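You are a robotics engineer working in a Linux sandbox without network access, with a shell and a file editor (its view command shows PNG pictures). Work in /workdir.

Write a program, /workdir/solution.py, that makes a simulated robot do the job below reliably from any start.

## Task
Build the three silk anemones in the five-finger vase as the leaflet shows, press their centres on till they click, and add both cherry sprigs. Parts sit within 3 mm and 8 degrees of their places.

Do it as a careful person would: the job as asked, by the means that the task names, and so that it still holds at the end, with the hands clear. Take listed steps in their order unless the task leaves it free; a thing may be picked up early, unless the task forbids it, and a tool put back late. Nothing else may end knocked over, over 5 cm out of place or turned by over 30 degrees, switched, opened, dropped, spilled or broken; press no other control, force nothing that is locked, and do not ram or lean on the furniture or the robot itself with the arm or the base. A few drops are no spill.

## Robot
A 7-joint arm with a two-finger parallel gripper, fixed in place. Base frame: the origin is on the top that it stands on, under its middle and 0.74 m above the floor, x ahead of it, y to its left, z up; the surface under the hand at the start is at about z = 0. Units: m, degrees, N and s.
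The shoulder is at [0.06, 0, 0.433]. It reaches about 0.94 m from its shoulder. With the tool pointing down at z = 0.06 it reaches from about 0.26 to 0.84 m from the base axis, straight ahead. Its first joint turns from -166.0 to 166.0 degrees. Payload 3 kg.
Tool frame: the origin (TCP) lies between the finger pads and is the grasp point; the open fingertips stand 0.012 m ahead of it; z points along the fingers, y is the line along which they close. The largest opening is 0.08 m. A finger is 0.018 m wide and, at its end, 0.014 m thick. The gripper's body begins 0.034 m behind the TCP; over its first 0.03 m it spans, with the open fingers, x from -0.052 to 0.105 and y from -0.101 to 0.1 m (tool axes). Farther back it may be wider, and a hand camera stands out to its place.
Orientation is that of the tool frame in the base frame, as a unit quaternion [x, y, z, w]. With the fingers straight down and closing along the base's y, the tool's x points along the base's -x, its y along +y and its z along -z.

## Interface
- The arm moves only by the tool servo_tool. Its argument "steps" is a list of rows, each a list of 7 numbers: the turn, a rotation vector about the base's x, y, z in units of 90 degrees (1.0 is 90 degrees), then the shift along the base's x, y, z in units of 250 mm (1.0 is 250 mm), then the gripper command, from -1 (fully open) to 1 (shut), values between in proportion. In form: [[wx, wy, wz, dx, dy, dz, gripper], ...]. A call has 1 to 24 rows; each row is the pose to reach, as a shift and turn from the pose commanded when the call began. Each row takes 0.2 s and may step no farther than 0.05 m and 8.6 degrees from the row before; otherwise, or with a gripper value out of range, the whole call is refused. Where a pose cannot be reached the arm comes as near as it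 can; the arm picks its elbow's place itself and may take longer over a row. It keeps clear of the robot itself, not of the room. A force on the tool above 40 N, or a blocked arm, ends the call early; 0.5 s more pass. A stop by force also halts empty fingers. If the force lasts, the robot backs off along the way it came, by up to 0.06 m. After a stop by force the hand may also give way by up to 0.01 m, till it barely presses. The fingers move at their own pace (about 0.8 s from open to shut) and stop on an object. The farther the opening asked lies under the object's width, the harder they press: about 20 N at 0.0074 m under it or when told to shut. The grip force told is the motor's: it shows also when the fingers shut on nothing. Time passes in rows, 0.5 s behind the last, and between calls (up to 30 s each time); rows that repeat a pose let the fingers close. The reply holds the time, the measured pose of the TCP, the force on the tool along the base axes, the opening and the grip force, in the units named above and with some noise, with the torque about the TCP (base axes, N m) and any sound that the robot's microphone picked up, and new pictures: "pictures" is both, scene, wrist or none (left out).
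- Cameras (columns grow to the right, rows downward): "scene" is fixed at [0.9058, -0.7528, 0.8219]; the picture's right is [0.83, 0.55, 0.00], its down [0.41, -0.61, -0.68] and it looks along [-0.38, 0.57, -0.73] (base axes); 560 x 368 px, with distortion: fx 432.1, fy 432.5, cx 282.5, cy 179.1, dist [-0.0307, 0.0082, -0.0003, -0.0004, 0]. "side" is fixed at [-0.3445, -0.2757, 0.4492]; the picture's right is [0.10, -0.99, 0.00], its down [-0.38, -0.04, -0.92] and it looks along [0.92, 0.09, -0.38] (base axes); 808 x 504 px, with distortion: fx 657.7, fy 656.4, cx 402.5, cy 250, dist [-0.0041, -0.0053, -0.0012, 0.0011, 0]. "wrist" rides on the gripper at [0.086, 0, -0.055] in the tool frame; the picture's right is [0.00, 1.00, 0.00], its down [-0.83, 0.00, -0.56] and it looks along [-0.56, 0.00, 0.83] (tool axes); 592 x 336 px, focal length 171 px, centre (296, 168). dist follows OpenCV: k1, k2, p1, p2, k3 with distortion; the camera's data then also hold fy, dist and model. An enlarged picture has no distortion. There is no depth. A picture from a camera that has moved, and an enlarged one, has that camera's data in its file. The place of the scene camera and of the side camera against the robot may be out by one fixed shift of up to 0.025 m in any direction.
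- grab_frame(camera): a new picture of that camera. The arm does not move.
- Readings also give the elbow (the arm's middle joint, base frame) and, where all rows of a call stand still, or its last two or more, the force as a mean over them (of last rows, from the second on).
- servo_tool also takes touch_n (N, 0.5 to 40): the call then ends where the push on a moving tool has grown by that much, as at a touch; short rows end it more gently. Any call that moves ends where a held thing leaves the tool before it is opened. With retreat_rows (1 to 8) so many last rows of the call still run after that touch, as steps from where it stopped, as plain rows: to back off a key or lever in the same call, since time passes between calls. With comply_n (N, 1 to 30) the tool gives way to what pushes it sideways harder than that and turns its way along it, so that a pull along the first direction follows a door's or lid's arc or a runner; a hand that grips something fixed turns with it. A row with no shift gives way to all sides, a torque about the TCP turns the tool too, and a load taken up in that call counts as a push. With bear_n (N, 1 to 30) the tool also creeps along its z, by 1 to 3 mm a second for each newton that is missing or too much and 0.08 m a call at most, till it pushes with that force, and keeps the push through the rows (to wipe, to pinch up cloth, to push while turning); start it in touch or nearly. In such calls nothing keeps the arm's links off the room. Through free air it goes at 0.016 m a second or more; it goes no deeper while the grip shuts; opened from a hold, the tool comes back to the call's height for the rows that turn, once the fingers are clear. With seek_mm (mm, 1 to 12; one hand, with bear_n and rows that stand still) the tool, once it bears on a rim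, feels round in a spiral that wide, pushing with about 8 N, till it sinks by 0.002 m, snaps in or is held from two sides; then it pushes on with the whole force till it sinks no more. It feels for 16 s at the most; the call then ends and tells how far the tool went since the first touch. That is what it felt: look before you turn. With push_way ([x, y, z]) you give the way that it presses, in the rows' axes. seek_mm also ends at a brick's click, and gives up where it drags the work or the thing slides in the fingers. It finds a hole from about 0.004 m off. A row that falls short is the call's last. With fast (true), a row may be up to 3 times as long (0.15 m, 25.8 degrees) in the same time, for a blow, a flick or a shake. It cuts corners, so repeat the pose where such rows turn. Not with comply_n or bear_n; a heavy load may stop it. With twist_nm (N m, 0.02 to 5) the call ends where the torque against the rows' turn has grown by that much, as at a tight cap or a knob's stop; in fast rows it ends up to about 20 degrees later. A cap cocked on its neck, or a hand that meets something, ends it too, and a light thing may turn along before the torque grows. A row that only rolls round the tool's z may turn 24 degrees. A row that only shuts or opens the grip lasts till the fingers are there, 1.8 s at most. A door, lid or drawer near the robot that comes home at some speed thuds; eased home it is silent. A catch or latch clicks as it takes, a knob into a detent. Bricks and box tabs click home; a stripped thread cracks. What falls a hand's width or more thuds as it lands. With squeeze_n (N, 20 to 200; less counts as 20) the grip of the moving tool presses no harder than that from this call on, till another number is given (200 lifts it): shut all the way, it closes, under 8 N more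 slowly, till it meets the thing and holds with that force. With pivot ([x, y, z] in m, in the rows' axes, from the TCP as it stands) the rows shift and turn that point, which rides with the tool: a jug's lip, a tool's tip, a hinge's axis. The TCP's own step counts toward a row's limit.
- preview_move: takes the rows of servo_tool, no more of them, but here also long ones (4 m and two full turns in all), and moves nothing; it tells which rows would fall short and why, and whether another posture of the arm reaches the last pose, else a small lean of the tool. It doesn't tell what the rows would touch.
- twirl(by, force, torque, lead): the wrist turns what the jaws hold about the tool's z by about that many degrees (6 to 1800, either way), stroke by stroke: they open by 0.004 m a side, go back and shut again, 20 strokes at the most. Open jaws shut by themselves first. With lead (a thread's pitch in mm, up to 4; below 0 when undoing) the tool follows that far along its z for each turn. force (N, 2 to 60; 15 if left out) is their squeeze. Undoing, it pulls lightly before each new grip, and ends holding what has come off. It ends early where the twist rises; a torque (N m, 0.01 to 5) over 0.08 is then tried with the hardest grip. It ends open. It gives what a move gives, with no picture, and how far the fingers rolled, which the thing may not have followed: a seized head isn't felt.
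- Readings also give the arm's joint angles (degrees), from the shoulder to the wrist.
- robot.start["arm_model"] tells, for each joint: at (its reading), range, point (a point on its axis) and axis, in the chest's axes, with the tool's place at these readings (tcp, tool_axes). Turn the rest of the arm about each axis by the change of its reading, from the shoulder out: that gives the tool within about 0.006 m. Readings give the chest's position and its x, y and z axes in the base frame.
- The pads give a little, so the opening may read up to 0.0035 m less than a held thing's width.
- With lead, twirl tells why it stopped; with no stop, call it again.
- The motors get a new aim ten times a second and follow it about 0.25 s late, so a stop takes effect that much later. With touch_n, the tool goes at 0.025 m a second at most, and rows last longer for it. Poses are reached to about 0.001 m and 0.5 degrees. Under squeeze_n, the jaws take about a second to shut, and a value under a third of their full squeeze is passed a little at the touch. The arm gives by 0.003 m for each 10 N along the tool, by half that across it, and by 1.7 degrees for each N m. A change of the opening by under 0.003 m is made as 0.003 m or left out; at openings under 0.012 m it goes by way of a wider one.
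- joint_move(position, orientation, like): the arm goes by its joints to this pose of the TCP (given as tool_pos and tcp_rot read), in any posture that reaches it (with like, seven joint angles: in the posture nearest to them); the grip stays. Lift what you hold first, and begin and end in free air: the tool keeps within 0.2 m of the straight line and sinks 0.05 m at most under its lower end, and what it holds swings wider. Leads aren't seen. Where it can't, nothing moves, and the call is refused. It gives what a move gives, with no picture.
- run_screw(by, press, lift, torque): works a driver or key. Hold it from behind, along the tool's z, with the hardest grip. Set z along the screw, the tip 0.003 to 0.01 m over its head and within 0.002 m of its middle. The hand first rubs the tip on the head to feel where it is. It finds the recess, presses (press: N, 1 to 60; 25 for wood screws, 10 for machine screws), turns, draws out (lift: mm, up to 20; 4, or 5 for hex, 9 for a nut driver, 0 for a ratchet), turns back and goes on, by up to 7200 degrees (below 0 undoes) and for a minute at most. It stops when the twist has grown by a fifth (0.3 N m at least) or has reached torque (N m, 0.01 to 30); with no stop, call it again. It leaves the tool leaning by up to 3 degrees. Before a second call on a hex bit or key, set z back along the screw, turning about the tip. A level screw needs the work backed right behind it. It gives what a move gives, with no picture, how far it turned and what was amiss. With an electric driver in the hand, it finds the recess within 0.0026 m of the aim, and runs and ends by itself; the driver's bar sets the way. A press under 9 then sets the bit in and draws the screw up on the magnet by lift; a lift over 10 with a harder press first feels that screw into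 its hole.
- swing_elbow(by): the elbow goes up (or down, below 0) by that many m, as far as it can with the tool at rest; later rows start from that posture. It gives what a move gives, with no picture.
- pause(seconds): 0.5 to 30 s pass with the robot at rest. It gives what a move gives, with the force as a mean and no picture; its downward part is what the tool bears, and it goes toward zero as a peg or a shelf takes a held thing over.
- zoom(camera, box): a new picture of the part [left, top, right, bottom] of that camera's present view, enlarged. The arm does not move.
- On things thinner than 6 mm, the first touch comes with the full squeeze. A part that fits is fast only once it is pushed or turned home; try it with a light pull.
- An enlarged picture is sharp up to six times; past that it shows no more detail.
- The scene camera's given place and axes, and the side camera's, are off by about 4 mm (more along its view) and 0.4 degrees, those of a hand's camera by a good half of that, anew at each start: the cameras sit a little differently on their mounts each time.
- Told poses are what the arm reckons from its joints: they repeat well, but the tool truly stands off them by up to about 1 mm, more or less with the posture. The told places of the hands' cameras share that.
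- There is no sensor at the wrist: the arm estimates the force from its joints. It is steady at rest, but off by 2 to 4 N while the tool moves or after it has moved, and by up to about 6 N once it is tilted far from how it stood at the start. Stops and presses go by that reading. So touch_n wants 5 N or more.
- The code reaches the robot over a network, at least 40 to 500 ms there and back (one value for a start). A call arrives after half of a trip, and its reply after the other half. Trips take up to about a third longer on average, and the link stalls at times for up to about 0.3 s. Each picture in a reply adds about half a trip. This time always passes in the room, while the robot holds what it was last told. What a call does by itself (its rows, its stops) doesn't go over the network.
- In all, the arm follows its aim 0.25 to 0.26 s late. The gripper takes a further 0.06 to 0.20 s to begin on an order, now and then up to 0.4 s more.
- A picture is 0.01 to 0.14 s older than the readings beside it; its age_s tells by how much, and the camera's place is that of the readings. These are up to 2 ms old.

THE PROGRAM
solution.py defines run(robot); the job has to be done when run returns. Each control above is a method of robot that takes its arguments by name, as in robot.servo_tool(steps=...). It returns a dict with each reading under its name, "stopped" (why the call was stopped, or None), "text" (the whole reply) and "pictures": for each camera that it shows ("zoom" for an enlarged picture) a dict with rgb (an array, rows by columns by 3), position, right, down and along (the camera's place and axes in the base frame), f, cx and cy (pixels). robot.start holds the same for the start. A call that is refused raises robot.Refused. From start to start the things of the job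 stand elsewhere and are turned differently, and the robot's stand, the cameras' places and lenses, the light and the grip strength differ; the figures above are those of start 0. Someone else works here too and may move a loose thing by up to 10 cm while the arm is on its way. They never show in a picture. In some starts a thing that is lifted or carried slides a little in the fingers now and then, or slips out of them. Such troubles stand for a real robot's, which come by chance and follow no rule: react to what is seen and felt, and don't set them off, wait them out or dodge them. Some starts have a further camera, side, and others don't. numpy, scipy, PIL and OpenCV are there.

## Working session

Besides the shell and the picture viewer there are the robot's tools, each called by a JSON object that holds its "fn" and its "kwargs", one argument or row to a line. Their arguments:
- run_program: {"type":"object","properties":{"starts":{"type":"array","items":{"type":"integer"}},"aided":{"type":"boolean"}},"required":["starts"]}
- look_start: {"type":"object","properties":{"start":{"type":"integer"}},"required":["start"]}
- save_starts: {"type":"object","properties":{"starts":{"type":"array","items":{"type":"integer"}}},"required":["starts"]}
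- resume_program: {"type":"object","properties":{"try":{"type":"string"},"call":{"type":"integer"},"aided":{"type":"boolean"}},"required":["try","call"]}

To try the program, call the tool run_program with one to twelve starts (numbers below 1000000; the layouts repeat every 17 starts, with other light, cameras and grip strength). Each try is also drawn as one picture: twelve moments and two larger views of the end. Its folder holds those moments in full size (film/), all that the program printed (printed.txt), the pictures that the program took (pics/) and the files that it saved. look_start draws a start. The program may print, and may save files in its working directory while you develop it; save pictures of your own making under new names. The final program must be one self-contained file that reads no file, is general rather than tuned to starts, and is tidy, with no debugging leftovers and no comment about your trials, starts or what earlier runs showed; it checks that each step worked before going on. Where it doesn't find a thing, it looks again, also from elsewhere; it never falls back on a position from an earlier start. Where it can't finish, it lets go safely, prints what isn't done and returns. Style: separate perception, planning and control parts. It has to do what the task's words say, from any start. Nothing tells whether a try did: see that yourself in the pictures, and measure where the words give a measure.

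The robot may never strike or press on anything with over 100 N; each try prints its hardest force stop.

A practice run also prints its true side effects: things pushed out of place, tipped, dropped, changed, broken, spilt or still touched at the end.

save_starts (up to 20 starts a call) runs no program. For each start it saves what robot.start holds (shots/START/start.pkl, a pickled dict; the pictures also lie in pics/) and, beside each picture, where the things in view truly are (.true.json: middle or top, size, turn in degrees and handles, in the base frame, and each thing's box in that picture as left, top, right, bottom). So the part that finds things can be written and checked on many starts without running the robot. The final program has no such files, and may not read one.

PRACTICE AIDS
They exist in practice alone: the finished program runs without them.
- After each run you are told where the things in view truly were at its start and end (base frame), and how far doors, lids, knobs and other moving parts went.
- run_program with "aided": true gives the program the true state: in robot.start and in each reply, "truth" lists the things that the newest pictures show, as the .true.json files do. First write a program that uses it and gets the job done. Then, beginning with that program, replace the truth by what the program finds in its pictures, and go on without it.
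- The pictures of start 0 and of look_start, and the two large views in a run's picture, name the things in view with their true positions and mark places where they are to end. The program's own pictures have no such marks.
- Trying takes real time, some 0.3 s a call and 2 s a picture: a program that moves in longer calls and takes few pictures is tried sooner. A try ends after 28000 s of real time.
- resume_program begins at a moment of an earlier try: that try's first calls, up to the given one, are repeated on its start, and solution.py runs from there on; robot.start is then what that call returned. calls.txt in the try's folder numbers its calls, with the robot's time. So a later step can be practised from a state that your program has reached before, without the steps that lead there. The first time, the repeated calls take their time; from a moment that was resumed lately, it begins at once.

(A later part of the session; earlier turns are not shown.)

```bash
cd /workdir && cat dev/src/24_fit.py dev/src/26_parts.py
```

```text
# ======================================================================================
# Perception: fitting known shapes to the edges in close pictures
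# ======================================================================================

@dataclass
class Edge:
    """Points on one edge of a thing, in the base frame, with their outward normals in a picture."""
    points: np.ndarray
    normals: np.ndarray
    colour: str = None       # what lies inside it
    darker: bool = False     # whether the inside has to be darker than the outside
    weight: float = 1.0      # the share it has in the fit
    rough: bool = False      # only good for finding the thing, not for measuring it

    def only(self, keep):
        return replace(self, points=self.points[keep], normals=self.normals[keep],
                       weight=self.weight * np.mean(keep) if len(keep) else 0.0)


def loop_edge(picture, points, **traits):
    uv = picture.project(points)
    normals = unit((np.roll(uv, -1, 0) - np.roll(uv, 1, 0))[:, ::-1] * [1, -1])
    return Edge(points, normals * np.sign(np.sum(normals * (uv - uv.mean(0)))), **traits)


def circle_edge(picture, spot, height, radius, count=40, **traits):
    return loop_edge(picture, circle(spot.at(height), spot.axis, radius, count), **traits)


def outline_edge(picture, spot, outline, count=56, **traits):
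    """The silhouette of a convex round shape."""
    points = np.vstack([circle(spot.at(height), spot.axis, radius, 60) for height, radius in outline])
    uv = picture.project(points)
    hull = cv2.convexHull(uv.astype(np.float32), returnPoints=False)[:, 0]
    hull = np.append(hull, hull[0])
    run = np.append(0, np.cumsum(np.linalg.norm(np.diff(uv[hull], axis=0), axis=1)))
    even = np.linspace(0, run[-1], count, endpoint=False)
    return loop_edge(picture, np.stack([np.interp(even, run, points[hull, i]) for i in range(3)], 1), **traits)


def covered(picture, points, spot, outline, grow=0.0004):
    """Which points appear inside the silhouette of a convex round shape."""
    shape = np.vstack([circle(spot.at(height), spot.axis, radius + grow, 24) for height, radius in outline])
    hull = cv2.convexHull(picture.project(shape).astype(np.float32))
    return np.array([cv2.pointPolygonTest(hull, (float(u), float(v)), False) > 0
                     for u, v in picture.project(points)], bool)


def seen_through(picture, points, spot, height, radius):
    """Which points are seen through a round opening above them."""
    way = picture.eye - points
    middle = spot.at(height)
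    crossing = points + way * ((middle - points) @ spot.axis / (way @ spot.axis))[:, None]
    return np.linalg.norm(crossing - middle, axis=1) < radius


def hidden_by(spheres, eye, points):
    """Which points lie behind any of the spheres."""
    if not len(spheres) or not len(points):
        return np.zeros(len(points), bool)
    way, rel = points - eye, spheres[:, :3] - eye
    length = np.linalg.norm(way, axis=1)[:, None]
    along = way @ rel.T / length
    return np.any((np.sum(rel * rel, 1) - along ** 2 < spheres[:, 3] ** 2) & (along < length) & (along > 0), 1)


def contrast(picture, image, uv, normals, span, darker):
    """Strength, 0 to 1, of the step in colour across each place."""
    inner, outer = picture.sample(image, uv - span * normals), picture.sample(image, uv + span * normals)
    step = (outer - inner) / (inner + outer + 16).mean(-1, keepdims=True) * 2
    size = np.maximum(step.mean(-1), 0) if darker else np.sqrt(np.mean(step * step, -1))
    return size * size / (size * size + 0.012)


def best_shift(picture, edges, radius):
    """The shift in pixels, within a radius, at which the edges match the picture best."""
    step = max(radius / 14, 0.8)
    shifts = np.mgrid[-14:15, -14:15].reshape(2, -1).T * step
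    shifts = shifts[np.linalg.norm(shifts, axis=1) <= radius]
    image = cv2.GaussianBlur(picture.smooth, (0, 0), 0.45 * step)
    score = -0.06 * np.sum(shifts ** 2, 1) / radius ** 2 * sum(edge.weight for edge in edges)
    for edge in edges:
        uv = picture.project(edge.points) + shifts[:, None]
        span = (3.0 if edge.rough else 1.1) * step + 0.5
        strength = contrast(picture, image, uv, edge.normals, span, edge.darker)
        if edge.colour:
            inner, outer = (picture.sample(picture.colour(edge.colour), uv + side * (span + 1) * edge.normals)
                            for side in (-1, 1))
            strength *= (0.2 + 0.8 * inner) * (1 - 0.5 * outer)
        score += edge.weight * (strength * picture.inside(uv)).mean(1)
    return shifts[score.argmax()]


def nearest_steps(picture, edge, radius):
    """Where the edge lies in the picture, looking along each normal, and how strong it is there."""
    uv = picture.project(edge.points)
    offsets = np.arange(-radius - 1.5, radius + 1.6, 0.5)
    profile = picture.sample(picture.smooth, uv[:, None] + offsets[:, None] * edge.normals[:, None])
    step = profile[:, 4:] - profile[:, :-4]
    size = np.maximum(step.mean(-1), 0) if edge.darker else np.linalg.norm(step, axis=-1)
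    offsets = offsets[2:-2]
    best = 1 + (size * np.exp(-0.5 * (offsets / radius) ** 2))[:, 1:-1].argmax(1)
    before, peak, after = (size[np.arange(len(uv)), best + i] for i in (-1, 0, 1))
    nudge = 0.5 * (before - after) / np.minimum(before - 2 * peak + after, -1e-6)
    found = uv + (offsets[best] + 0.5 * np.clip(nudge, -1.5, 1.5))[:, None] * edge.normals
    strength = contrast(picture, picture.smooth, found, edge.normals, 1.5, edge.darker) * (np.abs(nudge) < 1.5)
    if edge.colour:
        strength *= 0.15 + 0.85 * picture.sample(picture.colour(edge.colour), found - 2.5 * edge.normals)
    return found, strength


class Fit:
    """Moves a shape, within what is known of it beforehand, till its edges lie on the pictures'.

    edges_of(picture, move) gives the edges of the shape after the rigid move (a Pose). The shape
    may shift along and turn about the axes of `frame` by about `spread` (three lengths, three
    angles in degrees); with camera_spread the hand camera's mounting error is fitted as well.
    """

    def __init__(self, edges_of, pictures, frame, spread, camera_spread=np.zeros(6), blockers=()):
        self.edges_of, self.pictures, self.frame, self.blockers = edges_of, pictures, frame, blockers
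        self.spread = np.concatenate([spread, camera_spread]) * np.tile(np.repeat([1, np.pi / 180], 3), 2)
        self.first_error = pictures[0].error
        self.x = np.zeros(12)
        self.support = self.visible = 0.0

    @property
    def move(self):
        return self._move(self.x)

    @property
    def camera_error(self):
        return self.first_error + (self.x * self.spread)[6:]

    def _move(self, x):
        shift, spin = (x * self.spread)[:6].reshape(2, 3) @ self.frame.R.T
        R = turn(spin)
        return Pose(self.frame.p + shift - R @ self.frame.p, R)

    def _edges(self, picture):
        whole = self.edges_of(picture, self.move)
        edges = [edge.only(picture.inside(picture.project(edge.points), 3) & ~picture.behind_hand(edge.points)
                           & ~hidden_by(self.blockers, picture.eye, edge.points)) for edge in whole]
        return [edge for edge in edges if len(edge.points) > 2]

    def _solve(self, matches, tolerance):
        """Matches: picture, points, places found, normals, weights. Returns the misses in pixels."""
        unmoved = [self.move.to_tool(match[1]) for match in matches]
        weights = np.concatenate([match[4] for match in matches])

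        def misses(x):
            move = self._move(x)
            if self.spread[6:].any():
                for picture in self.pictures:
                    picture.correct(self.first_error + (x * self.spread)[6:])
            return np.concatenate([np.sum((picture.project(move.to_base(points)) - found) * normals, 1)
                                   for points, (picture, _, found, normals, _) in zip(unmoved, matches)])
        miss = misses(self.x)
        slope = np.stack([(misses(self.x + 1e-3 * nudge) - miss) / 1e-3 if spread else 0 * miss
                          for nudge, spread in zip(np.eye(12), self.spread)], 1)
        change = np.zeros(12)
        for _ in range(6):
            trust = weights * 24 / (1 + ((miss + slope @ change) / tolerance) ** 2) / tolerance ** 2
            change = -np.linalg.solve(slope.T @ (trust[:, None] * slope) + np.eye(12), slope.T @ (trust * miss) + self.x)
        self.x = self.x + change
        return misses(self.x)

    def search(self, radius):
        """Coarse step: shift the edges as a whole, by up to this many metres."""
        matches = []
        for picture in self.pictures:
            edges = self._edges(picture)
            if edges:
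                points = np.vstack([edge.points for edge in edges])
                pixels = max(radius * picture.scale(points.mean(0)), 3.0)
                found = picture.project(points) + best_shift(picture, edges, pixels)
                matches += [(picture, points, found, np.broadcast_to(way, found.shape),
                             np.full(len(points), (pixels / 14 + 1) ** -2 * pixels ** 2 / len(points)))
                            for way in np.eye(2)]
        if matches:
            self._solve(matches, pixels)
        return self

    def refine(self, radii=(4.0, 2.5, 2.0)):
        """Fine steps: draw each edge point to the nearest step in colour."""
        for radius in radii:
            matches, whole = [], 0.0
            for picture in self.pictures:
                for edge in self._edges(picture):
                    if not edge.rough:
                        found, strength = nearest_steps(picture, edge, radius)
                        matches.append((picture, edge.points, found, edge.normals,
                                        strength * edge.weight / len(found)))
                        whole += edge.weight
            if not matches:
                self.support = self.visible = 0.0
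                break
            miss = self._solve(matches, radius / 3)
            self.support = np.concatenate([match[4] for match in matches]) @ (np.abs(miss) < 1.3) / whole
            self.visible = whole / len(self.pictures)
        return self

    def run(self, radius):
        return self.search(radius).search(radius / 4).refine()


def mouth_edges(picture, mouth, empty=True):
    edges = [circle_edge(picture, mouth, 0.0, Vase.RIM_RADIUS, 32, weight=0.4)]
    if empty:
        bore = circle_edge(picture, mouth, -Vase.FUNNEL_DEPTH, Vase.BORE_RADIUS, 24, darker=True, weight=0.6)
        edges.append(bore.only(seen_through(picture, bore.points, mouth, 0.0, Vase.FUNNEL_RADIUS)))
    return edges


def fit_vase(vase, pictures, radius, camera_spread=np.zeros(6), filled=(), blockers=()):
    """The vase as the pictures show it, and the fit."""
    def edges_of(picture, move):
        return [edge for tube in range(5)
                for edge in mouth_edges(picture, vase.mouth(tube).in_base(move), tube not in filled)]
    spread = [radius, radius, 0, 0, 0, 300 * radius]
    fit = Fit(edges_of, pictures, Pose(vase.middle, np.eye(3)), spread, camera_spread, blockers).run(radius)
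    fit.refine()
    return Vase(fit.move.to_base(vase.middle), vase.yaw + rotvec_of(fit.move.R)[2]), fit


def rod_edges(picture, spot, pieces, low, **traits):
    """The silhouette of convex pieces on one axis, from a height up; each piece has a weight."""
    edges = []
    for outline, weight in pieces:
        if outline[-1][0] > low + 0.002:
            cut = ((low, outline[0][1]),) + outline[1:] if outline[0][0] < low else outline
            edge = outline_edge(picture, spot, cut, **traits)
            keep = (edge.points - spot.foot) @ spot.axis > (low + 0.0005 if low else -1)
            for other, _ in pieces:
                if other is not outline and other[-1][0] > low + 0.002:
                    keep &= ~covered(picture, edge.points, spot, other)
            edges.append(replace(edge.only(keep), weight=weight))
    return edges


def part_edges(picture, part, spot):
    """The edges of a part that stands at this spot."""
    kind = part.kind
    if kind in STEMS:
        shaft = ((0, SHAFT_RADIUS), kind.outline[1])
        return rod_edges(picture, spot, [(shaft, 0.35), (kind.outline[1:4], 0.25), (kind.outline[4:], 0.4)],
                         part.sunk, colour="green")
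    if kind is SPRIG:
        head = outline_edge(picture, spot, kind.outline[2:], colour="pink", weight=0.3, rough=True)
        shaft = rod_edges(picture, spot, [(((0, 0.0037), (0.066, SHAFT_RADIUS)), 1.0)], part.sunk, darker=True)[0]
        shaft = shaft.only(~covered(picture, shaft.points, spot, kind.outline[2:], 0.003))
        return [head, replace(shaft, weight=1.0)]
    if kind is CENTRE:
        return [outline_edge(picture, spot, kind.outline, darker=True)]
    hole = circle_edge(picture, spot, kind.rise, HOLE_RADIUS, 24, darker=True, weight=0.4)
    if kind is CALYX:
        return [circle_edge(picture, spot, kind.rise, 0.0135, 64, colour="green", weight=0.6), hole]
    hub = circle_edge(picture, spot, kind.rise, HUB_RADIUS, 48, weight=0.6)
    petals = outline_edge(picture, spot, [(height - 0.001, radius - 0.001) for height, radius in kind.outline[1:]],
                          colour=part.colour if part.colour in COLOURS else "plain", weight=0.6, rough=True)
    return [petals] + [edge.only(seen_through(picture, edge.points, spot, kind.height - 0.001, kind.radius - 0.001))
                       for edge in (hub, hole)]


def fit_part(part, pictures, frame, spread, radius, blockers=()):
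    """Where the pictures show the part, and the fit."""
    fit = Fit(lambda picture, move: part_edges(picture, part, part.spot.in_base(move)),
              pictures, frame, spread, blockers=blockers).run(radius)
    return part.spot.in_base(fit.move), fit


def turned(spot, point, rotvec):
    R = turn(rotvec)
    return spot.in_base(Pose(point - R @ point, R))


def fit_held(part, picture):
    """Where the part sits in the fingers; it may have slid or swung since it was last seen."""
    tool = picture.tool
    best = fit_part(part, [picture], tool, [0.002, 0.0007, 0.001, 1.5, 4, 0], 0.005)
    slim = part.kind in RODS
    for roll, swing in [(roll, swing) for swing in (0, -1, 1, -2, 2) for roll in ((0,) if slim else (0, -12, 12))]:
        if best[1].support > 0.75:
            break
        start = turned(part.spot, tool.p, tool.R @ np.radians([roll, swing * (6 if slim else 16), 0]))
        fit = Fit(lambda picture, move: part_edges(picture, part, start.in_base(move)), [picture], tool,
                  [0.005, 0.002, 0.005, 3 if slim else 12, 12, 0])
        fit.search(0.012).refine((9, 7, 6, 5, 4, 3, 2.5, 2))
        if fit.support > best[1].support + 0.03 and fit.visible > 0.3:
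            best = start.in_base(fit.move), fit
    return best


def fit_mouth(mouth, pictures, radius, blockers=()):
    fit = Fit(lambda picture, move: mouth_edges(picture, mouth.in_base(move)), pictures,
              Pose(mouth.foot, np.eye(3)), [radius / 2, radius / 2, 0.0002, 0, 0, 0], blockers=blockers).run(radius)
    return mouth.in_base(fit.move), fit


def fit_pin(stack, pictures, radius, blockers=()):
    """Where the stem stands, seen by its pin and by the topmost of the parts on it."""
    stem, top = stack[0], stack[-1]

    def edges_of(picture, move):
        spot = stem.spot.in_base(move)
        if top is stem:
            return part_edges(picture, stem, spot)
        pin = stem.kind.outline[4:]
        low = (top.spot.at(top.kind.rise) - stem.spot.foot) @ stem.spot.axis
        edges = rod_edges(picture, spot, [(pin, 1.0)], low, colour="green")
        return edges + [replace(edge, weight=edge.weight * 0.5).only(~covered(picture, edge.points, spot, pin))
                        for edge in part_edges(picture, top, top.spot.in_base(move))]
    frame = Pose(stem.spot.at(stem.sunk), frame_about(stem.spot.axis))
    fit = Fit(edges_of, pictures, frame, [radius / 4, radius / 4, 0.0003, 0.7, 0.7, 0], blockers=blockers).run(radius)
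    return stem.spot.in_base(fit.move), fit


def fit_on_pin(part, stem, pictures, blockers=()):
    """How high and how level a part sits on a pin."""
    def edges_of(picture, move):
        return [edge.only(~covered(picture, edge.points, stem.spot, stem.kind.outline[4:]) | (part.kind is CENTRE))
                for edge in part_edges(picture, part, part.spot.in_base(move))]
    frame = Pose(part.spot.foot, frame_about(stem.spot.axis))
    fit = Fit(edges_of, pictures, frame, [0.0003, 0.0003, 0.005, 5, 5, 0], blockers=blockers).run(0.008)
    return part.spot.in_base(fit.move), fit


# ======================================================================================
# Perception: what is known of the room
# ======================================================================================

@dataclass
class Scene:
    table: Table
    vase: Vase = None
    rack: Rack = None
    leaflet: Leaflet = None
    loose: list = field(default_factory=list)
    stacks: list = field(default_factory=lambda: [[] for _ in range(5)])   # what each tube holds, from below

    @property
    def parts(self):
        return self.loose + [part for stack in self.stacks for part in stack]

    def spheres(self, without=()):
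        things = [thing for thing in [self.vase, self.rack, self.leaflet] + self.parts
                  if thing is not None and not any(thing is other for other in without)]
        return np.vstack([robot_stand()] + [thing.spheres() for thing in things])

    def walls(self):
        """The room's walls run along the table behind the leaflet and past the end it stands at."""
        table = self.table
        along, across = np.sign(table.local(self.leaflet.middle + self.leaflet.across * Leaflet.DEPTH))
        plate = np.array(STAND)[CORNERS, np.arange(3)]
        end = max(table.half[0] + 0.07, (along * table.local(plate)[:, 0]).max() + 0.03)
        return [(table.place(0.0, across * table.half[1]), -across * table.across),
                (table.place(along * end, 0.0), -along * table.along)]

    def seat(self, tube, kind):
        """Where the next part of this tube belongs."""
        stack = self.stacks[tube]
        if not stack:
            mouth = self.vase.mouth(tube)
            return Spot(mouth.at(-Vase.DEPTH), mouth.axis)
        stem = stack[0]
        below = sum(part.kind.rise + part.kind.play for part in stack)
        return Spot(stem.spot.at(stem.kind.height - PIN_LENGTH + below + kind.play), stem.spot.axis)

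    def move_stack(self, tube, move):
        for part in self.stacks[tube]:
            part.spot = part.spot.in_base(move)

    def move_vase(self, vase):
        spin = turn(UP * ((vase.yaw - self.vase.yaw + np.pi / 2) % np.pi - np.pi / 2))
        move = Pose(vase.middle - spin @ self.vase.middle, spin)
        self.vase = Vase(vase.middle, self.vase.yaw + rotvec_of(spin)[2])
        for tube in range(5):
            self.move_stack(tube, move)
```

```bash
cd /workdir && cat dev/src/30_kinematics.py; cat dev/data.py dev/fake.py dev/rep.py dev/mont.py dev/build.sh
```

```text
# ======================================================================================
# Planning: the arm's kinematics and its shape
# ======================================================================================

def spins(axis, angles):
    """Rotations about one axis by many angles."""
    x, y, z = axis
    k = np.array([[0, -z, y], [z, 0, -x], [-y, x, 0]])
    angles = np.asarray(angles)[..., None, None]
    return np.eye(3) + np.sin(angles) * k + (1 - np.cos(angles)) * (k @ k)


def apply(rotations, vectors):
    return (rotations @ np.asarray(vectors)[..., None])[..., 0]


def swing(axis, start, end):
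    """Angle about the axis that turns start towards end."""
    start, end = (v - np.multiply.outer(v @ axis, axis) for v in (start, end))
    return np.arctan2(np.cross(start, end) @ axis, np.sum(start * end, -1))


def swings_to_dot(axis, vector, other, value):
    """Both angles about the axis after which vector . other is the value; NaN if none."""
    fixed = (vector @ axis) * (other @ axis)
    size = np.linalg.norm(np.cross(vector, axis), axis=-1) * np.linalg.norm(np.cross(other, axis), axis=-1)
    ratio = (value - fixed) / np.maximum(size, 1e-12)
    spread = np.where(np.abs(ratio) <= 1, np.arccos(np.clip(ratio, -1, 1)), np.nan)
    middle = swing(axis, vector, other)
    return middle + spread, middle - spread


class Kinematics:
    """Forward and inverse kinematics from the arm's own description; angles in radians."""

    SQUARE = np.radians([0.0, 0.0, 0.0, 90.0, 0.0, 90.0, 0.0])   # upper arm up, forearm level
    ROLLS = np.radians(np.arange(-204.0, 119.0, 4.0))
    # Spheres round the links in the square posture: link, middle from the shoulder, radius.
    SPHERES = np.array([
        (0, 0.0, 0.0, -0.27, 0.075), (0, -0.07, 0.0, -0.29, 0.085), (0, 0.0, 0.0, -0.21, 0.066),
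        (0, 0.0, 0.0, -0.15, 0.063), (1, 0.0, -0.02, -0.08, 0.064), (1, 0.0, -0.03, 0.0, 0.063),
        (1, 0.0, -0.075, 0.0, 0.06), (2, 0.0, 0.03, 0.0, 0.063), (2, 0.0, 0.075, 0.0, 0.06),
        (2, 0.0, 0.02, 0.08, 0.064), (2, 0.0, 0.0, 0.16, 0.062),
        (3, 0.0, 0.0, 0.23, 0.065), (3, 0.083, 0.06, 0.316, 0.062), (4, 0.083, -0.06, 0.316, 0.062),
        (4, 0.17, 0.0, 0.398, 0.065), (5, 0.24, 0.0, 0.398, 0.06), (5, 0.3, 0.05, 0.398, 0.05),
        (5, 0.35, 0.08, 0.398, 0.04), (5, 0.4, 0.085, 0.398, 0.04), (5, 0.4665, 0.078, 0.398, 0.056),
        (5, 0.4665, 0.035, 0.398, 0.056), (6, 0.4665, -0.005, 0.398, 0.056),
        (6, 0.51, -0.005, 0.398, 0.056), (6, 0.5545, 0.0, 0.435, 0.05), (6, 0.5545, 0.0, 0.385, 0.05)])
    TRUNK, FOREARM = slice(0, 11), slice(16, None)

    def __init__(self, start):
        model = start["arm_model"]
        chest = Pose(np.array(start["chest position"]), np.array(start["chest axes"]).T)
        self.limits = np.radians(model["range"])
        self.rest = np.radians(model["at"])
        self.points = chest.to_base(model["point"])
        self.axes = unit(np.array(model["axis"]) @ chest.R.T)
        self.tool = Pose(chest.to_base(model["tcp"]), chest.R @ np.array(model["tool_axes"]).T)
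        R, t = self.links(self.SQUARE)
        self.tool = Pose(R[7] @ self.tool.p + t[7], R[7] @ self.tool.R)
        self.points, self.axes = apply(R[:7], self.points) + t[:7], apply(R[:7], self.axes)
        self.rest = self.SQUARE
        self.shoulder, self.elbow, self.wrist = self.points[[1, 3, 5]]

    def links(self, q):
        """Turn and shift of the base and of each link."""
        q = np.asarray(q)
        R, t = [np.broadcast_to(np.eye(3), q.shape[:-1] + (3, 3))], [np.zeros(q.shape[:-1] + (3,))]
        for i in range(7):
            step = spins(self.axes[i], q[..., i] - self.rest[i])
            t.append(t[-1] + apply(R[-1], self.points[i] - step @ self.points[i]))
            R.append(R[-1] @ step)
        return np.stack(R, -3), np.stack(t, -2)

    def forward(self, q):
        R, t = self.links(q)
        return Pose(R[..., 7, :, :] @ self.tool.p + t[..., 7, :], R[..., 7, :, :] @ self.tool.R)

    def spheres(self, q):
        R, t = self.links(q)
        link = self.SPHERES[:, 0].astype(int)
        return apply(R[..., link, :, :], self.shoulder + self.SPHERES[:, 1:4]) + t[..., link, :]

    def inverse(self, pose, margin=np.radians(1.5), rolls=ROLLS):
        """The postures that reach the pose, one row each, sampled over the last joint."""
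        a, shoulder, wrist = self.axes, self.shoulder, self.wrist
        whole = pose.R @ self.tool.R.T
        undo = spins(a[6], -rolls)
        R = whole @ undo
        centre = pose.p + (self.points[6] + undo @ (wrist - self.points[6]) - self.tool.p) @ whole.T
        upper, fore = shoulder - self.elbow, wrist - self.elbow
        span = np.sum((centre - shoulder) ** 2, -1)
        bends = swings_to_dot(a[3], fore, upper, (upper @ upper + fore @ fore - span) / 2)
        seen = apply(np.swapaxes(R, -1, -2), shoulder - centre)
        found = []
        for q4 in bends:
            R4 = spins(a[3], q4)
            held = self.elbow + np.swapaxes(R4, -1, -2) @ upper - wrist
            for q6 in swings_to_dot(a[5], seen, a[4], held @ a[4]):
                R6 = spins(a[5], q6)
                q5 = swing(a[4], apply(R6, seen), held)
                R123 = R @ np.swapaxes(R4 @ spins(a[4], q5) @ R6, -1, -2)
                arm = R123 @ a[2]
                for q2 in swings_to_dot(a[1], a[2], a[0], arm @ a[0]):
                    R2 = spins(a[1], q2)
                    q1 = swing(a[0], R2 @ a[2], arm)
                    rest = np.swapaxes(spins(a[0], q1) @ R2, -1, -2) @ R123
                    q3 = swing(a[2], a[1], rest @ a[1])
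                    found.append(np.stack([q1, q2, q3, q4, q5, q6, rolls], -1))
        q = np.concatenate(found) + self.SQUARE
        middle = self.limits.mean(1)
        q = (q - middle + np.pi) % (2 * np.pi) - np.pi + middle
        return q[np.all((q > self.limits[:, 0] + margin) & (q < self.limits[:, 1] - margin), 1)]

    def strain(self, q):
        """Low for an upright, untwisted posture that is far from the joints' ends."""
        room = np.minimum(q - self.limits[:, 0], self.limits[:, 1] - q)
        tight = np.maximum(0, 1 - room / np.radians(10)) ** 2
        stretched = np.maximum(0, 1 - (q[..., 3] - np.radians(27)) / np.radians(25)) ** 2
        lean = np.sin(q[..., 1]) * np.sin(q[..., 2])
        return 0.25 * q[..., 2] ** 2 + 6 * lean ** 2 + 0.6 * q[..., 4] ** 2 + tight.sum(-1) + stretched


def hand_boxes(opening):
    """The hand as boxes in the tool frame: low corner and high corner. The first two are the pads."""
    y = opening / 2
    fingers = [((-0.009, y, -0.009), (0.009, y + 0.015, 0.012)),
               ((-0.0105, y, -0.02), (0.0105, y + 0.023, -0.005)),
               ((-0.0105, y, -0.036), (0.0105, y + 0.027, -0.018))]
    boxes = []
    for low, high in fingers:
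        boxes += [(low, high), ((low[0], -high[1], low[2]), (high[0], -low[1], high[2]))]
    return np.array(boxes + [
        ((-0.021, -0.102, -0.125), (0.021, 0.104, -0.034)), ((-0.031, -0.05, -0.11), (0.031, 0.05, -0.06)),
        ((-0.053, -0.03, -0.082), (-0.02, 0.03, -0.044)), ((0.074, -0.014, -0.085), (0.107, 0.014, -0.046)),
        ((0.02, -0.007, -0.102), (0.08, 0.007, -0.068)), ((-0.044, -0.044, -0.17), (0.044, 0.044, -0.106)),
        ((0.0, -0.086, -0.152), (0.075, 0.0, -0.106))])


CORNERS = np.array([(i, j, k) for i in (0, 1) for j in (0, 1) for k in (0, 1)])


def box_gaps(boxes, points):
    """Distance from each point to the nearest of the boxes."""
    best = np.full(points.shape[:-1], np.inf, np.float32)
    coordinates = np.moveaxis(points, -1, 0).astype(np.float32, order="C")
    for box in boxes.astype(np.float32):
        np.minimum(best, sum((x - np.clip(x, low, high)) ** 2 for x, low, high in zip(coordinates, *box)), out=best)
    return np.sqrt(best)


STAND = ((-0.24, -0.13, 0.07), (0.155, 0.22, 0.1))   # the plate that carries the arm, as a box


def robot_stand():
    """The plate that carries the arm and the round foot under it, as spheres."""
    corner = np.array([-0.235, -0.118, 0.086])
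    plate = sheet(corner, [0.378, 0, 0], [0, 0.325, 0], 0.014)
    rim = np.any((plate[:, :2] < plate[:, :2].min(0) + 1e-6) | (plate[:, :2] > plate[:, :2].max(0) - 1e-6), 1)
    top = sheet(corner - [0, 0, 0.012] + [0.02, 0.02, 0], [0.338, 0, 0], [0, 0.285, 0], 0.03)
    foot = circle(np.array([0.0, 0.0, 0.035]), UP, 0.105, 36)
    mast = segment([-0.19, 0.17, 0.1], [-0.19, 0.17, 0.9], 0.04)
    return np.vstack([balls(plate[rim], 0.016), balls(top, 0.03), balls(foot, 0.03), balls(mast, 0.04)])


class Space:
    """Obstacles (spheres, walls and the table top) and the gaps that the robot keeps from them."""

    ARM_MARGIN = 0.012       # extra room for the links, as the arm picks its elbow's place itself
    OWN_MARGIN = 0.02        # the arm stops by itself when it comes this near its own trunk
    TABLE_CREDIT = 0.004     # the table's height is known better than the places of things

    def __init__(self, kinematics, spheres, walls=()):
        self.kin, self.spheres, self.walls = kinematics, spheres, list(walls)

    def _near(self, points, reach):
        points = points.reshape(-1, 3)
        centres = self.spheres[:, :3]
        inside = np.all((centres > points.min(0) - reach) & (centres < points.max(0) + reach), 1)
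        return self.spheres[inside]

    def hand_gap(self, poses, opening, load=None, low_pads=False):
        """Least gap of the hand (and of the load's boxes) for each of many poses."""
        boxes = hand_boxes(opening) if load is None else np.vstack([hand_boxes(opening), load])
        bounds = np.array([(boxes[:, 0].min(0), boxes[:, 1].max(0))])
        corners = poses.p[:, None, None] + boxes[:, CORNERS, np.arange(3)] @ np.swapaxes(poses.R, 1, 2)[:, None]
        gap = corners[:, 2 if low_pads else 0:, :, 2].min((1, 2)) + self.TABLE_CREDIT
        for point, normal in self.walls:
            gap = np.minimum(gap, ((corners - point) @ normal).min((1, 2)))
        for at in range(0, len(gap), 32):
            some = slice(at, at + 32)
            near = self._near(corners[some], 0.06)
            if len(near):
                local = (near[:, :3] - poses.p[some, None]) @ poses.R[some]
                gaps = box_gaps(bounds, local) - near[:, 3]
                close = gaps < 0.05
                gaps[close] = box_gaps(boxes, local[close]) - np.broadcast_to(near[:, 3], close.shape)[close]
                gap[some] = np.minimum(gap[some], gaps.min(1))
        return np.minimum(gap, 0.05)

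    def arm_gap(self, q, opening=0.08):
        """Least gap of the links from the room, and of the hand and forearm from the trunk."""
        kin = self.kin
        centres, radii = kin.spheres(q), kin.SPHERES[:, 4]
        trunk, moving = centres[:, kin.TRUNK], centres[:, kin.TRUNK.stop:]
        sizes = radii[kin.TRUNK.stop:] + self.ARM_MARGIN
        gap = (moving[..., 2] - sizes).min(1)
        for point, normal in self.walls:
            gap = np.minimum(gap, ((moving - point) @ normal - sizes).min(1))
        near = self._near(moving, 0.13)
        if len(near):
            apart = (cdist(moving.reshape(-1, 3), near[:, :3]) - near[:, 3]).min(1)
            gap = np.minimum(gap, (apart.reshape(len(q), -1) - sizes).min(1))
        apart = np.linalg.norm(centres[:, kin.FOREARM, None] - trunk[:, None], axis=-1)
        gap = np.minimum(gap, (apart - radii[kin.FOREARM, None] - radii[kin.TRUNK]).min((1, 2)) - self.OWN_MARGIN)
        tool = kin.forward(q)
        own = box_gaps(hand_boxes(opening), (trunk - tool.p[:, None]) @ tool.R) - radii[kin.TRUNK]
        return np.minimum(np.minimum(gap, own.min(1) - self.OWN_MARGIN), 0.05)

    def gap(self, q, opening, load=None):
        return np.minimum(self.arm_gap(q, opening), self.hand_gap(self.kin.forward(q), opening, load))

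    def sight_gap(self, eyes, target):
        """How far the line from each eye to the target passes from the obstacles."""
        near = self._near(np.vstack([eyes, target]), 0.04)
        if not len(near):
            return np.full(len(eyes), 0.05)
        way = eyes - target
        rel = near[:, :3] - target
        share = np.clip(rel @ way.T / np.sum(way * way, 1), 0, 1)
        return (np.linalg.norm(rel[:, None] - share[..., None] * way, axis=-1) - near[:, 3:]).min(0)

    def posture(self, poses, opening, near, need=0.003):
        """The best posture at the first pose from which the arm can follow the others: (cost, q)."""
        kin = self.kin
        q = kin.inverse(poses[0])
        if not len(q):
            return None
        cost = kin.strain(q) + 0.03 * np.sum((q - near) ** 2, 1)
        best = np.argsort(cost)[:24]
        q, cost = q[best], cost[best]
        gap = self.arm_gap(q, opening)
        for pose in poses[1:]:
            later = kin.inverse(pose)
            if not len(later):
                return None
            apart = np.abs(q[:, None] - later)
            apart[..., [0, 2]] *= np.clip(np.abs(q[:, None, 1:2]) * 2, 0.3, 1)
            follow = later[apart.max(2).argmin(1)]
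            gap = np.minimum(gap, self.arm_gap(follow, opening))
            cost = cost + 0.5 * kin.strain(follow) + np.where(apart.max(2).min(1) > 0.45, np.inf, 0)
        cost = np.where(gap >= need, cost + np.maximum(0, 1 - gap / 0.025) ** 2, np.inf)
        return (cost.min(), q[cost.argmin()]) if np.isfinite(cost.min()) else None


class PathPlanner:
    """A short way through joint space between two postures that keeps a margin from things."""

    LEVERS = np.array([0.7, 0.7, 0.4, 0.5, 0.3, 0.35, 0.12])   # the most that a radian moves the hand

    def __init__(self, space, opening, load, start, goal, margin):
        self.space, self.kin, self.opening, self.load, self.margin = space, space.kin, opening, load, margin
        self.ends = np.array([start, goal])
        self.end_poses, self.end_gaps = self.kin.forward(self.ends), space.gap(self.ends, opening, load)

    def _clear(self, q):
        """Near an end that stands closer to things than the margin, that much gap will do."""
        tool, ends = self.kin.forward(q), self.end_poses
        apart = (np.linalg.norm(tool.p[:, None] - ends.p, axis=-1)
                 + 0.1 * np.linalg.norm(tool.R[:, None] - ends.R, axis=(2, 3)))
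        need = np.minimum(self.margin, (self.end_gaps + 5 * self.margin * apart).min(1) - 0.002)
        return self.space.gap(q, self.opening, self.load) >= need

    def _steps(self, a, b):
        return np.linspace(a, b, int(np.abs(b - a) @ self.LEVERS / 0.015) + 3)

    def _free(self, a, b):
        q = self._steps(a, b)
        return self._clear(q[2::6]).all() and self._clear(q).all()

    def _lifted(self, q):
        pose = self.kin.forward(q)
        out = unit((pose.p - self.kin.shoulder) * [1, 1, 0])
        reach = (pose.p - self.kin.shoulder) @ out
        upright = frame_about(-pose.R[:, 2]).T @ pose.R
        found = []
        for height in (0.05, 0.1, 0.16, 0.23, 0.32):
            ease = out * np.clip(np.clip(reach, 0.38, 0.65) - reach, -height, height)
            for option in (pose.shifted(UP * height), pose.shifted(-pose.R[:, 2] * height),
                           pose.shifted(UP * height + ease), Pose(pose.p + UP * height + ease, upright)):
                options = self.kin.inverse(option, np.radians(2.5))
                if len(options) and option.p[2] < 0.56:
                    found.append(options[(np.sum((options - q) ** 2, 1) + 0.3 * self.kin.strain(options)).argmin()])
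        return found

    def _shortest(self, between):
        """The shortest free way from end to end over any of these postures."""
        between = np.reshape(between, (-1, 7))
        nodes = np.vstack([self.ends, between[self._clear(between)]]) if len(between) else self.ends
        places = self.kin.forward(nodes).p
        length = (np.linalg.norm((nodes[:, None] - nodes) * [1, 1, 0.6, 0.8, 0.5, 0.6, 0.3], axis=-1)
                  + 4 * np.linalg.norm(places[:, None] - places, axis=-1) + 0.25)
        checked = set()
        for _ in range(120):
            cost, before = dijkstra(length, indices=0, return_predecessors=True)
            if not np.isfinite(cost[1]):
                return None
            way = [1]
            while way[0] != 0:
                way.insert(0, before[way[0]])
            for i, j in zip(way, way[1:]):
                if (i, j) not in checked and not self._free(nodes[i], nodes[j]):
                    length[i, j] = length[j, i] = 0
                    break
                checked.add((i, j))
            else:
                return list(nodes[way])
        return None

    def _grow(self, tree, target, most):
        """Grow a tree (a list of ways from its root) towards a posture; the new way, if any."""
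        way = min(tree, key=lambda way: np.abs(way[-1] - target) @ self.LEVERS)
        q = self._steps(way[-1], target)[1:most]
        count = np.append(self._clear(q), False).argmin()
        if count:
            tree.append(way + [q[count - 1]])
        return tree[-1] if count else None

    def _explored(self):
        """A way found by growing random trees from both ends, then straightened."""
        random, trees = np.random.default_rng(0), [[[q]] for q in self.ends]
        for round_ in range(500):
            side = round_ % 2
            middle = self.ends[0] + random.random() * (self.ends[1] - self.ends[0])
            target = middle + random.normal([0, -0.3, 0, -0.3, 0, 0.3, 0], [0.5, 0.4, 0.3, 0.4, 0.3, 0.5, 0.9])
            here = self._grow(trees[side], np.clip(target, *(self.kin.limits + [0.05, -0.05]).T), 12)
            there = here and self._grow(trees[1 - side], here[-1], None)
            if there and np.allclose(there[-1], here[-1]):
                way = there + here[-2::-1] if side else here + there[-2::-1]
                return self._straightened(way, random)
        return None

    def _straightened(self, way, random):
        for _ in range(80):
            i, j = np.sort(random.integers(0, len(way) - 1, 2))
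            a, b = (way[k] + random.random() * (way[k + 1] - way[k]) for k in (i, j))
            if j > i and self._free(a, b):
                way = way[:i + 1] + [a, b] + way[j + 1:]
        kept = [0]
        while kept[-1] < len(way) - 1:
            kept.append(next((j for j in range(len(way) - 1, kept[-1] + 1, -1)
                              if self._free(way[kept[-1]], way[j])), kept[-1] + 1))
        return [way[k] for k in kept]

    def _hops(self, a, b):
        """Split a straight joint move till the tool stays near its straight line."""
        p = self.kin.forward(np.linspace(a, b, 9)).p
        bulge = np.linalg.norm(p - np.linspace(p[0], p[-1], 9), axis=1).max()
        if bulge < 4 * self.margin and p[:, 2].min() > min(p[0, 2], p[-1, 2]) - 0.025 and np.abs(b - a).max() < 2.4:
            return [b]
        return self._hops(a, (a + b) / 2) + self._hops((a + b) / 2, b)

    def plan(self):
        """The postures to pass through, the goal last; None if there is no way."""
        way = self._shortest([])
        if way is None:
            lifted = [q for end in self.ends for q in self._lifted(end) if self._free(end, q)]
            aside = [end + np.eye(7)[0] * swing for end in self.ends for swing in (-0.7, -0.35, 0.35, 0.7)]
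            way = (self._shortest(lifted)
                   or self._shortest(lifted + aside + [q for side in aside for q in self._lifted(side)[2::4]])
                   or self._explored())
        return way and [q for a, b in zip(way, way[1:]) for q in self._hops(a, b)]


def find_way(space, opening, load, start, goal):
    for margin in (0.022, 0.008):
        way = PathPlanner(space, opening, load, start, goal, margin).plan()
        if way:
            return way
    return None
import pickle,glob,sys,numpy as np,cv2,importlib
sys.path.insert(0,'/workdir/dev')
import sol as S
from truth import truth
def start(i): return pickle.load(open(f'/workdir/shots/{i}/start.pkl','rb'))
def survey(i):
    f=glob.glob(f'/workdir/runs/00[78]_start{i}/survey.pkl')[0]
    return [S.Picture(d,None,S.Pose(p,R),o) for d,p,R,o in pickle.load(open(f,'rb'))]
def table(i): return S.find_table([S.Picture(p) for k,p in start(i)['pictures'].items() if k!='side'])
def mont(ims,cols,scale=1,name='/workdir/dev/m.png'):
    ims=[cv2.resize(i,None,fx=scale,fy=scale,interpolation=cv2.INTER_AREA if scale<1 else cv2.INTER_CUBIC) if scale!=1 else i for i in ims]
    H=max(i.shape[0] for i in ims); W=max(i.shape[1] for i in ims)
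    rows=(len(ims)+cols-1)//cols
    out=np.zeros((H*rows,W*cols,3),np.uint8)
    for k,i in enumerate(ims): out[k//cols*H:k//cols*H+i.shape[0],k%cols*W:k%cols*W+i.shape[1]]=i
    cv2.imwrite(name,out[:,:,::-1])
def dots(p,pts,im=None,col=(255,255,0),r=0):
    im=p.rgb.copy() if im is None else im
    for u,v in p.project(np.reshape(pts,(-1,3))):
        if abs(u)<1e4 and abs(v)<1e4: cv2.circle(im,(int(u),int(v)),r,col,1)
    return im
def old(f,err=None,opening=0.08):
    d=pickle.load(open('/workdir/runs/'+f+'.pkl','rb'))
    return S.Picture(d,err,S.Pose(np.array(d['tool_pos']),np.array(d['tool_R'])) if 'tool_R' in d else None,opening)
def show(p,edges,k=1,im=None,col=(255,255,0)):
    im=cv2.resize(p.rgb,None,fx=k,fy=k,interpolation=cv2.INTER_CUBIC) if im is None else im
    for e in edges:
        for u,v in p.project(e.points)*k:
            if abs(u)<1e4 and abs(v)<1e4: cv2.circle(im,(int(u),int(v)),0 if k<2 else 1,(255,0,255) if e.rough else col,-1)
    return im
KINDS={k.name:k for k in (S.LONG_STEM,S.SHORT_STEM,S.SPRIG,S.CALYX,S.LARGE_RING,S.SMALL_RING,S.CENTRE)}
def rundir(run): return '/workdir/runs/'+run if isinstance(run,str) else glob.glob(f'/workdir/runs/{run:03d}_*')[0]
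def pic(run,n):
    d,p,R,o,e=pickle.load(open(rundir(run)+f'/p{n:03d}.pkl','rb'))
    d=dict(d); d['rgb']=cv2.imdecode(d['rgb'],1); return S.Picture(d,e,S.Pose(p,R),o)
def job(run,call=None):
    import fake
    d=rundir(run); i=int(d.split('start')[1].split('_')[0])%17
    f=sorted(glob.glob(d+'/state*.pkl'))[-1] if call is None else d+f'/state{call:04d}.pkl'
    st=pickle.load(open(f,'rb')); j=S.Job(fake.Fake(i)); s=j.scene
    s.table=S.Table(**st['table'])
    for k,c in (('vase',S.Vase),('rack',S.Rack),('leaflet',S.Leaflet)): setattr(s,k,st[k] and c(*st[k]))
    P=lambda p:S.Part(KINDS[p[0]],p[1],S.Spot(p[2],p[3]),p[4])
    s.loose=[P(p) for p in st['loose']]; s.stacks=[[P(p) for p in x] for x in st['stacks']]
    j.arm.camera_error=st['err']; j.arm.q=st['q']; return j
"""Dry run of the start: kinematic fake robot that replays survey pictures."""
from data import *
import time
class Fake:
    class Refused(Exception): pass
    def __init__(s,i): s.start=start(i); s.o=dict(s.start); s.P=survey(i); s.k=0
    def joint_move(s,position,orientation,like):
        s.o=dict(s.o); s.o.update({'tool_pos':position,'tcp_rot':orientation,'joint angles':like}); return s.o
    def zoom(s,camera,box): s.k+=1; return {'pictures':{'zoom':s.P[(s.k-1)%6].data}}
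def make(i):
    """A job whose scene comes from the stored survey, with the rack's things from the truth."""
    f=Fake(i); j=S.Job(f); P=f.P; s=j.scene; s.table=S.find_table(P); s.leaflet=S.find_leaflet(P,s.table); s.vase=S.find_vase(P,s.table); s.rack=S.find_rack(P,s.table,s.vase)
    K={'long flower stem':S.LONG_STEM,'short flower stem':S.SHORT_STEM,'cherry blossom sprig':S.SPRIG}
    s.loose=[S.Part(K[o['name']],'green',S.Spot(np.array([*o['centre'][:2],0.006]),S.UP),0.018) for o in truth(i) if o['name'] in K]
    s.loose+=S.find_loose(P,s.table,s.spheres()); return j
if __name__=='__main__':
  for i in (map(int,sys.argv[1:]) if sys.argv[1:] else range(17)):
    j=make(i); s=j.scene; out=[]; t=time.time(); j.overview()
    for tube,kind,colour in S.STEPS:
        parts=[p for p in s.loose if p.kind is kind and colour in (None,p.colour)]; done=False; why=''
        for pitch in S.PITCHES:
            pl=j.plan_placing(tube,kind,S.held_spot(kind,pitch))
            if not pl: why+='p'; continue
            plans=[x for x in [(j.planner.grasp(j.space([p]),p,pitch,j.arm.q),p) for p in parts] if x[0]]
            if not plans: why+='g'; continue
            plan,part=min(plans,key=lambda x:x[0].cost)
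            try:
                j.arm.opening=S.open_width(kind); j.travel(plan); s.loose.remove(part); j.part,j.held=part,S.held_spot(kind,pitch); j.arm.opening=np.mean(kind.widths); j.travel(pl)
            except S.Trouble as e: why+='NOWAY'
            d=(j.entry(tube).foot-pl.work.to_base(S.held_spot(kind,pitch).foot))@j.entry(tube).axis
            j.part=j.held=None; part.spot=s.seat(tube,kind); s.stacks[tube].append(part); done=True
            out.append(f"{kind.name[:2]}{tube}"+(f"/{pitch}{why}" if why else '')+f"({plan.cost:.0f},{pl.cost:.0f}"+(f",d{d*1e3:.0f})" if kind in(S.SPRIG,) or (i==2) else ')')); break
        if not done:
            out.append(f"{kind.name[:2]}{tube} FAIL {why} {[p.spot.foot.round(2) for p in parts]}")
            if parts: part=parts[0]; s.loose.remove(part); part.spot=s.seat(tube,kind); s.stacks[tube].append(part)
    print(i,f"{time.time()-t:.0f}s",len(s.loose),' '.join(out),flush=True)
"""rep.py run... : short report of events in the runs' logs"""
import sys,glob,re
for r in sys.argv[1:]:
  for d in sorted(glob.glob(f'/workdir/runs/{int(r):03d}_*')):
    L=open(d+'/log.txt').read().split('\n'); step=''; out=[]; low=[]
    for l in L:
        m=re.match(r'\[(\d+)\] (.*)',l)
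        if not m: continue
        n,t=m.groups(); t=t.strip()
        if t.startswith('do_step'): step=t[8:].split(' cpu')[0].replace(' None',''); continue
        bad=t.startswith(('!!','GAVE','END','Traceback','posture off')) or ('heard' in t and 'snap' not in t) or (t.startswith('~') and not t.startswith('~ stops so far') and 'TOUCH' not in t and 'snap' not in t)
        if t.startswith('SEAT'):
            v=[float(x) for x in re.findall(r'-?\d+\.\d+',t)]
            bad=abs(v[0])>(2.6 if 'centre' in t else 3.5 if re.search('stem|sprig',t) else 1.2) or (len(v)>1 and (v[1]>4 or v[2]<0.45))
        if t.startswith('DEPTH'):
            v=[float(x) for x in re.findall(r'-?\d+\.\d+',t)]; bad=v[1]-v[0]>2
        if t.startswith('PRESS'): bad=not t.startswith(('PRESS 12','PRESS 16'))
        if t.startswith('INHAND'):
            v=[float(x) for x in re.findall(r'-?\d+\.\d*',t)]; bad=(max(map(abs,v[:3]))>3 or v[3]>6) and not re.search('stem|sprig',step)
        m=re.match(r'fit (\S+) (\[.*?\]) sup (\S+)',t)
        if m and float(m[3])<0.55 and 'fit_held' not in m[1]: low.append(f"{m[1].replace('fit_','').replace('measure','m')}{m[2]}{m[3]}")
        if bad: out.append(f"  [{n}] {step}: {t[:130]}")
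    print(d.split('/')[-1], '' if 'Traceback' not in '\n'.join(L) else L[-3][:120]); print('\n'.join(out))
    if low: print('  low:',' '.join(low))
import sys,cv2,numpy as np,glob
# mont.py cols scale files...
cols=int(sys.argv[1]); sc=float(sys.argv[2]); fs=sys.argv[3:]
ims=[]
for f in fs:
    i=cv2.imread(f); i=cv2.resize(i,None,fx=sc,fy=sc,interpolation=cv2.INTER_AREA if sc<1 else cv2.INTER_CUBIC)
    cv2.putText(i,f.split('/')[-1][:-4],(4,14),0,0.5,(0,255,255),1); ims.append(i)
H=max(i.shape[0] for i in ims); W=max(i.shape[1] for i in ims)
rows=(len(ims)+cols-1)//cols
out=np.zeros((H*rows,W*cols,3),np.uint8)
for k,i in enumerate(ims): out[k//cols*H:k//cols*H+i.shape[0],k%cols*W:k%cols*W+i.shape[1]]=i
cv2.imwrite('/workdir/dev/m.png',out); print(out.shape)
#!/bin/bash
# build.sh [extra files appended]  -> solution.py ; dev/sol.py is the same without extras
cd /workdir; cat dev/src/[0-9]*.py > dev/sol.py; cat dev/sol.py "$@" > solution.py; python3 -c "import ast;ast.parse(open('/workdir/solution.py').read())"
```

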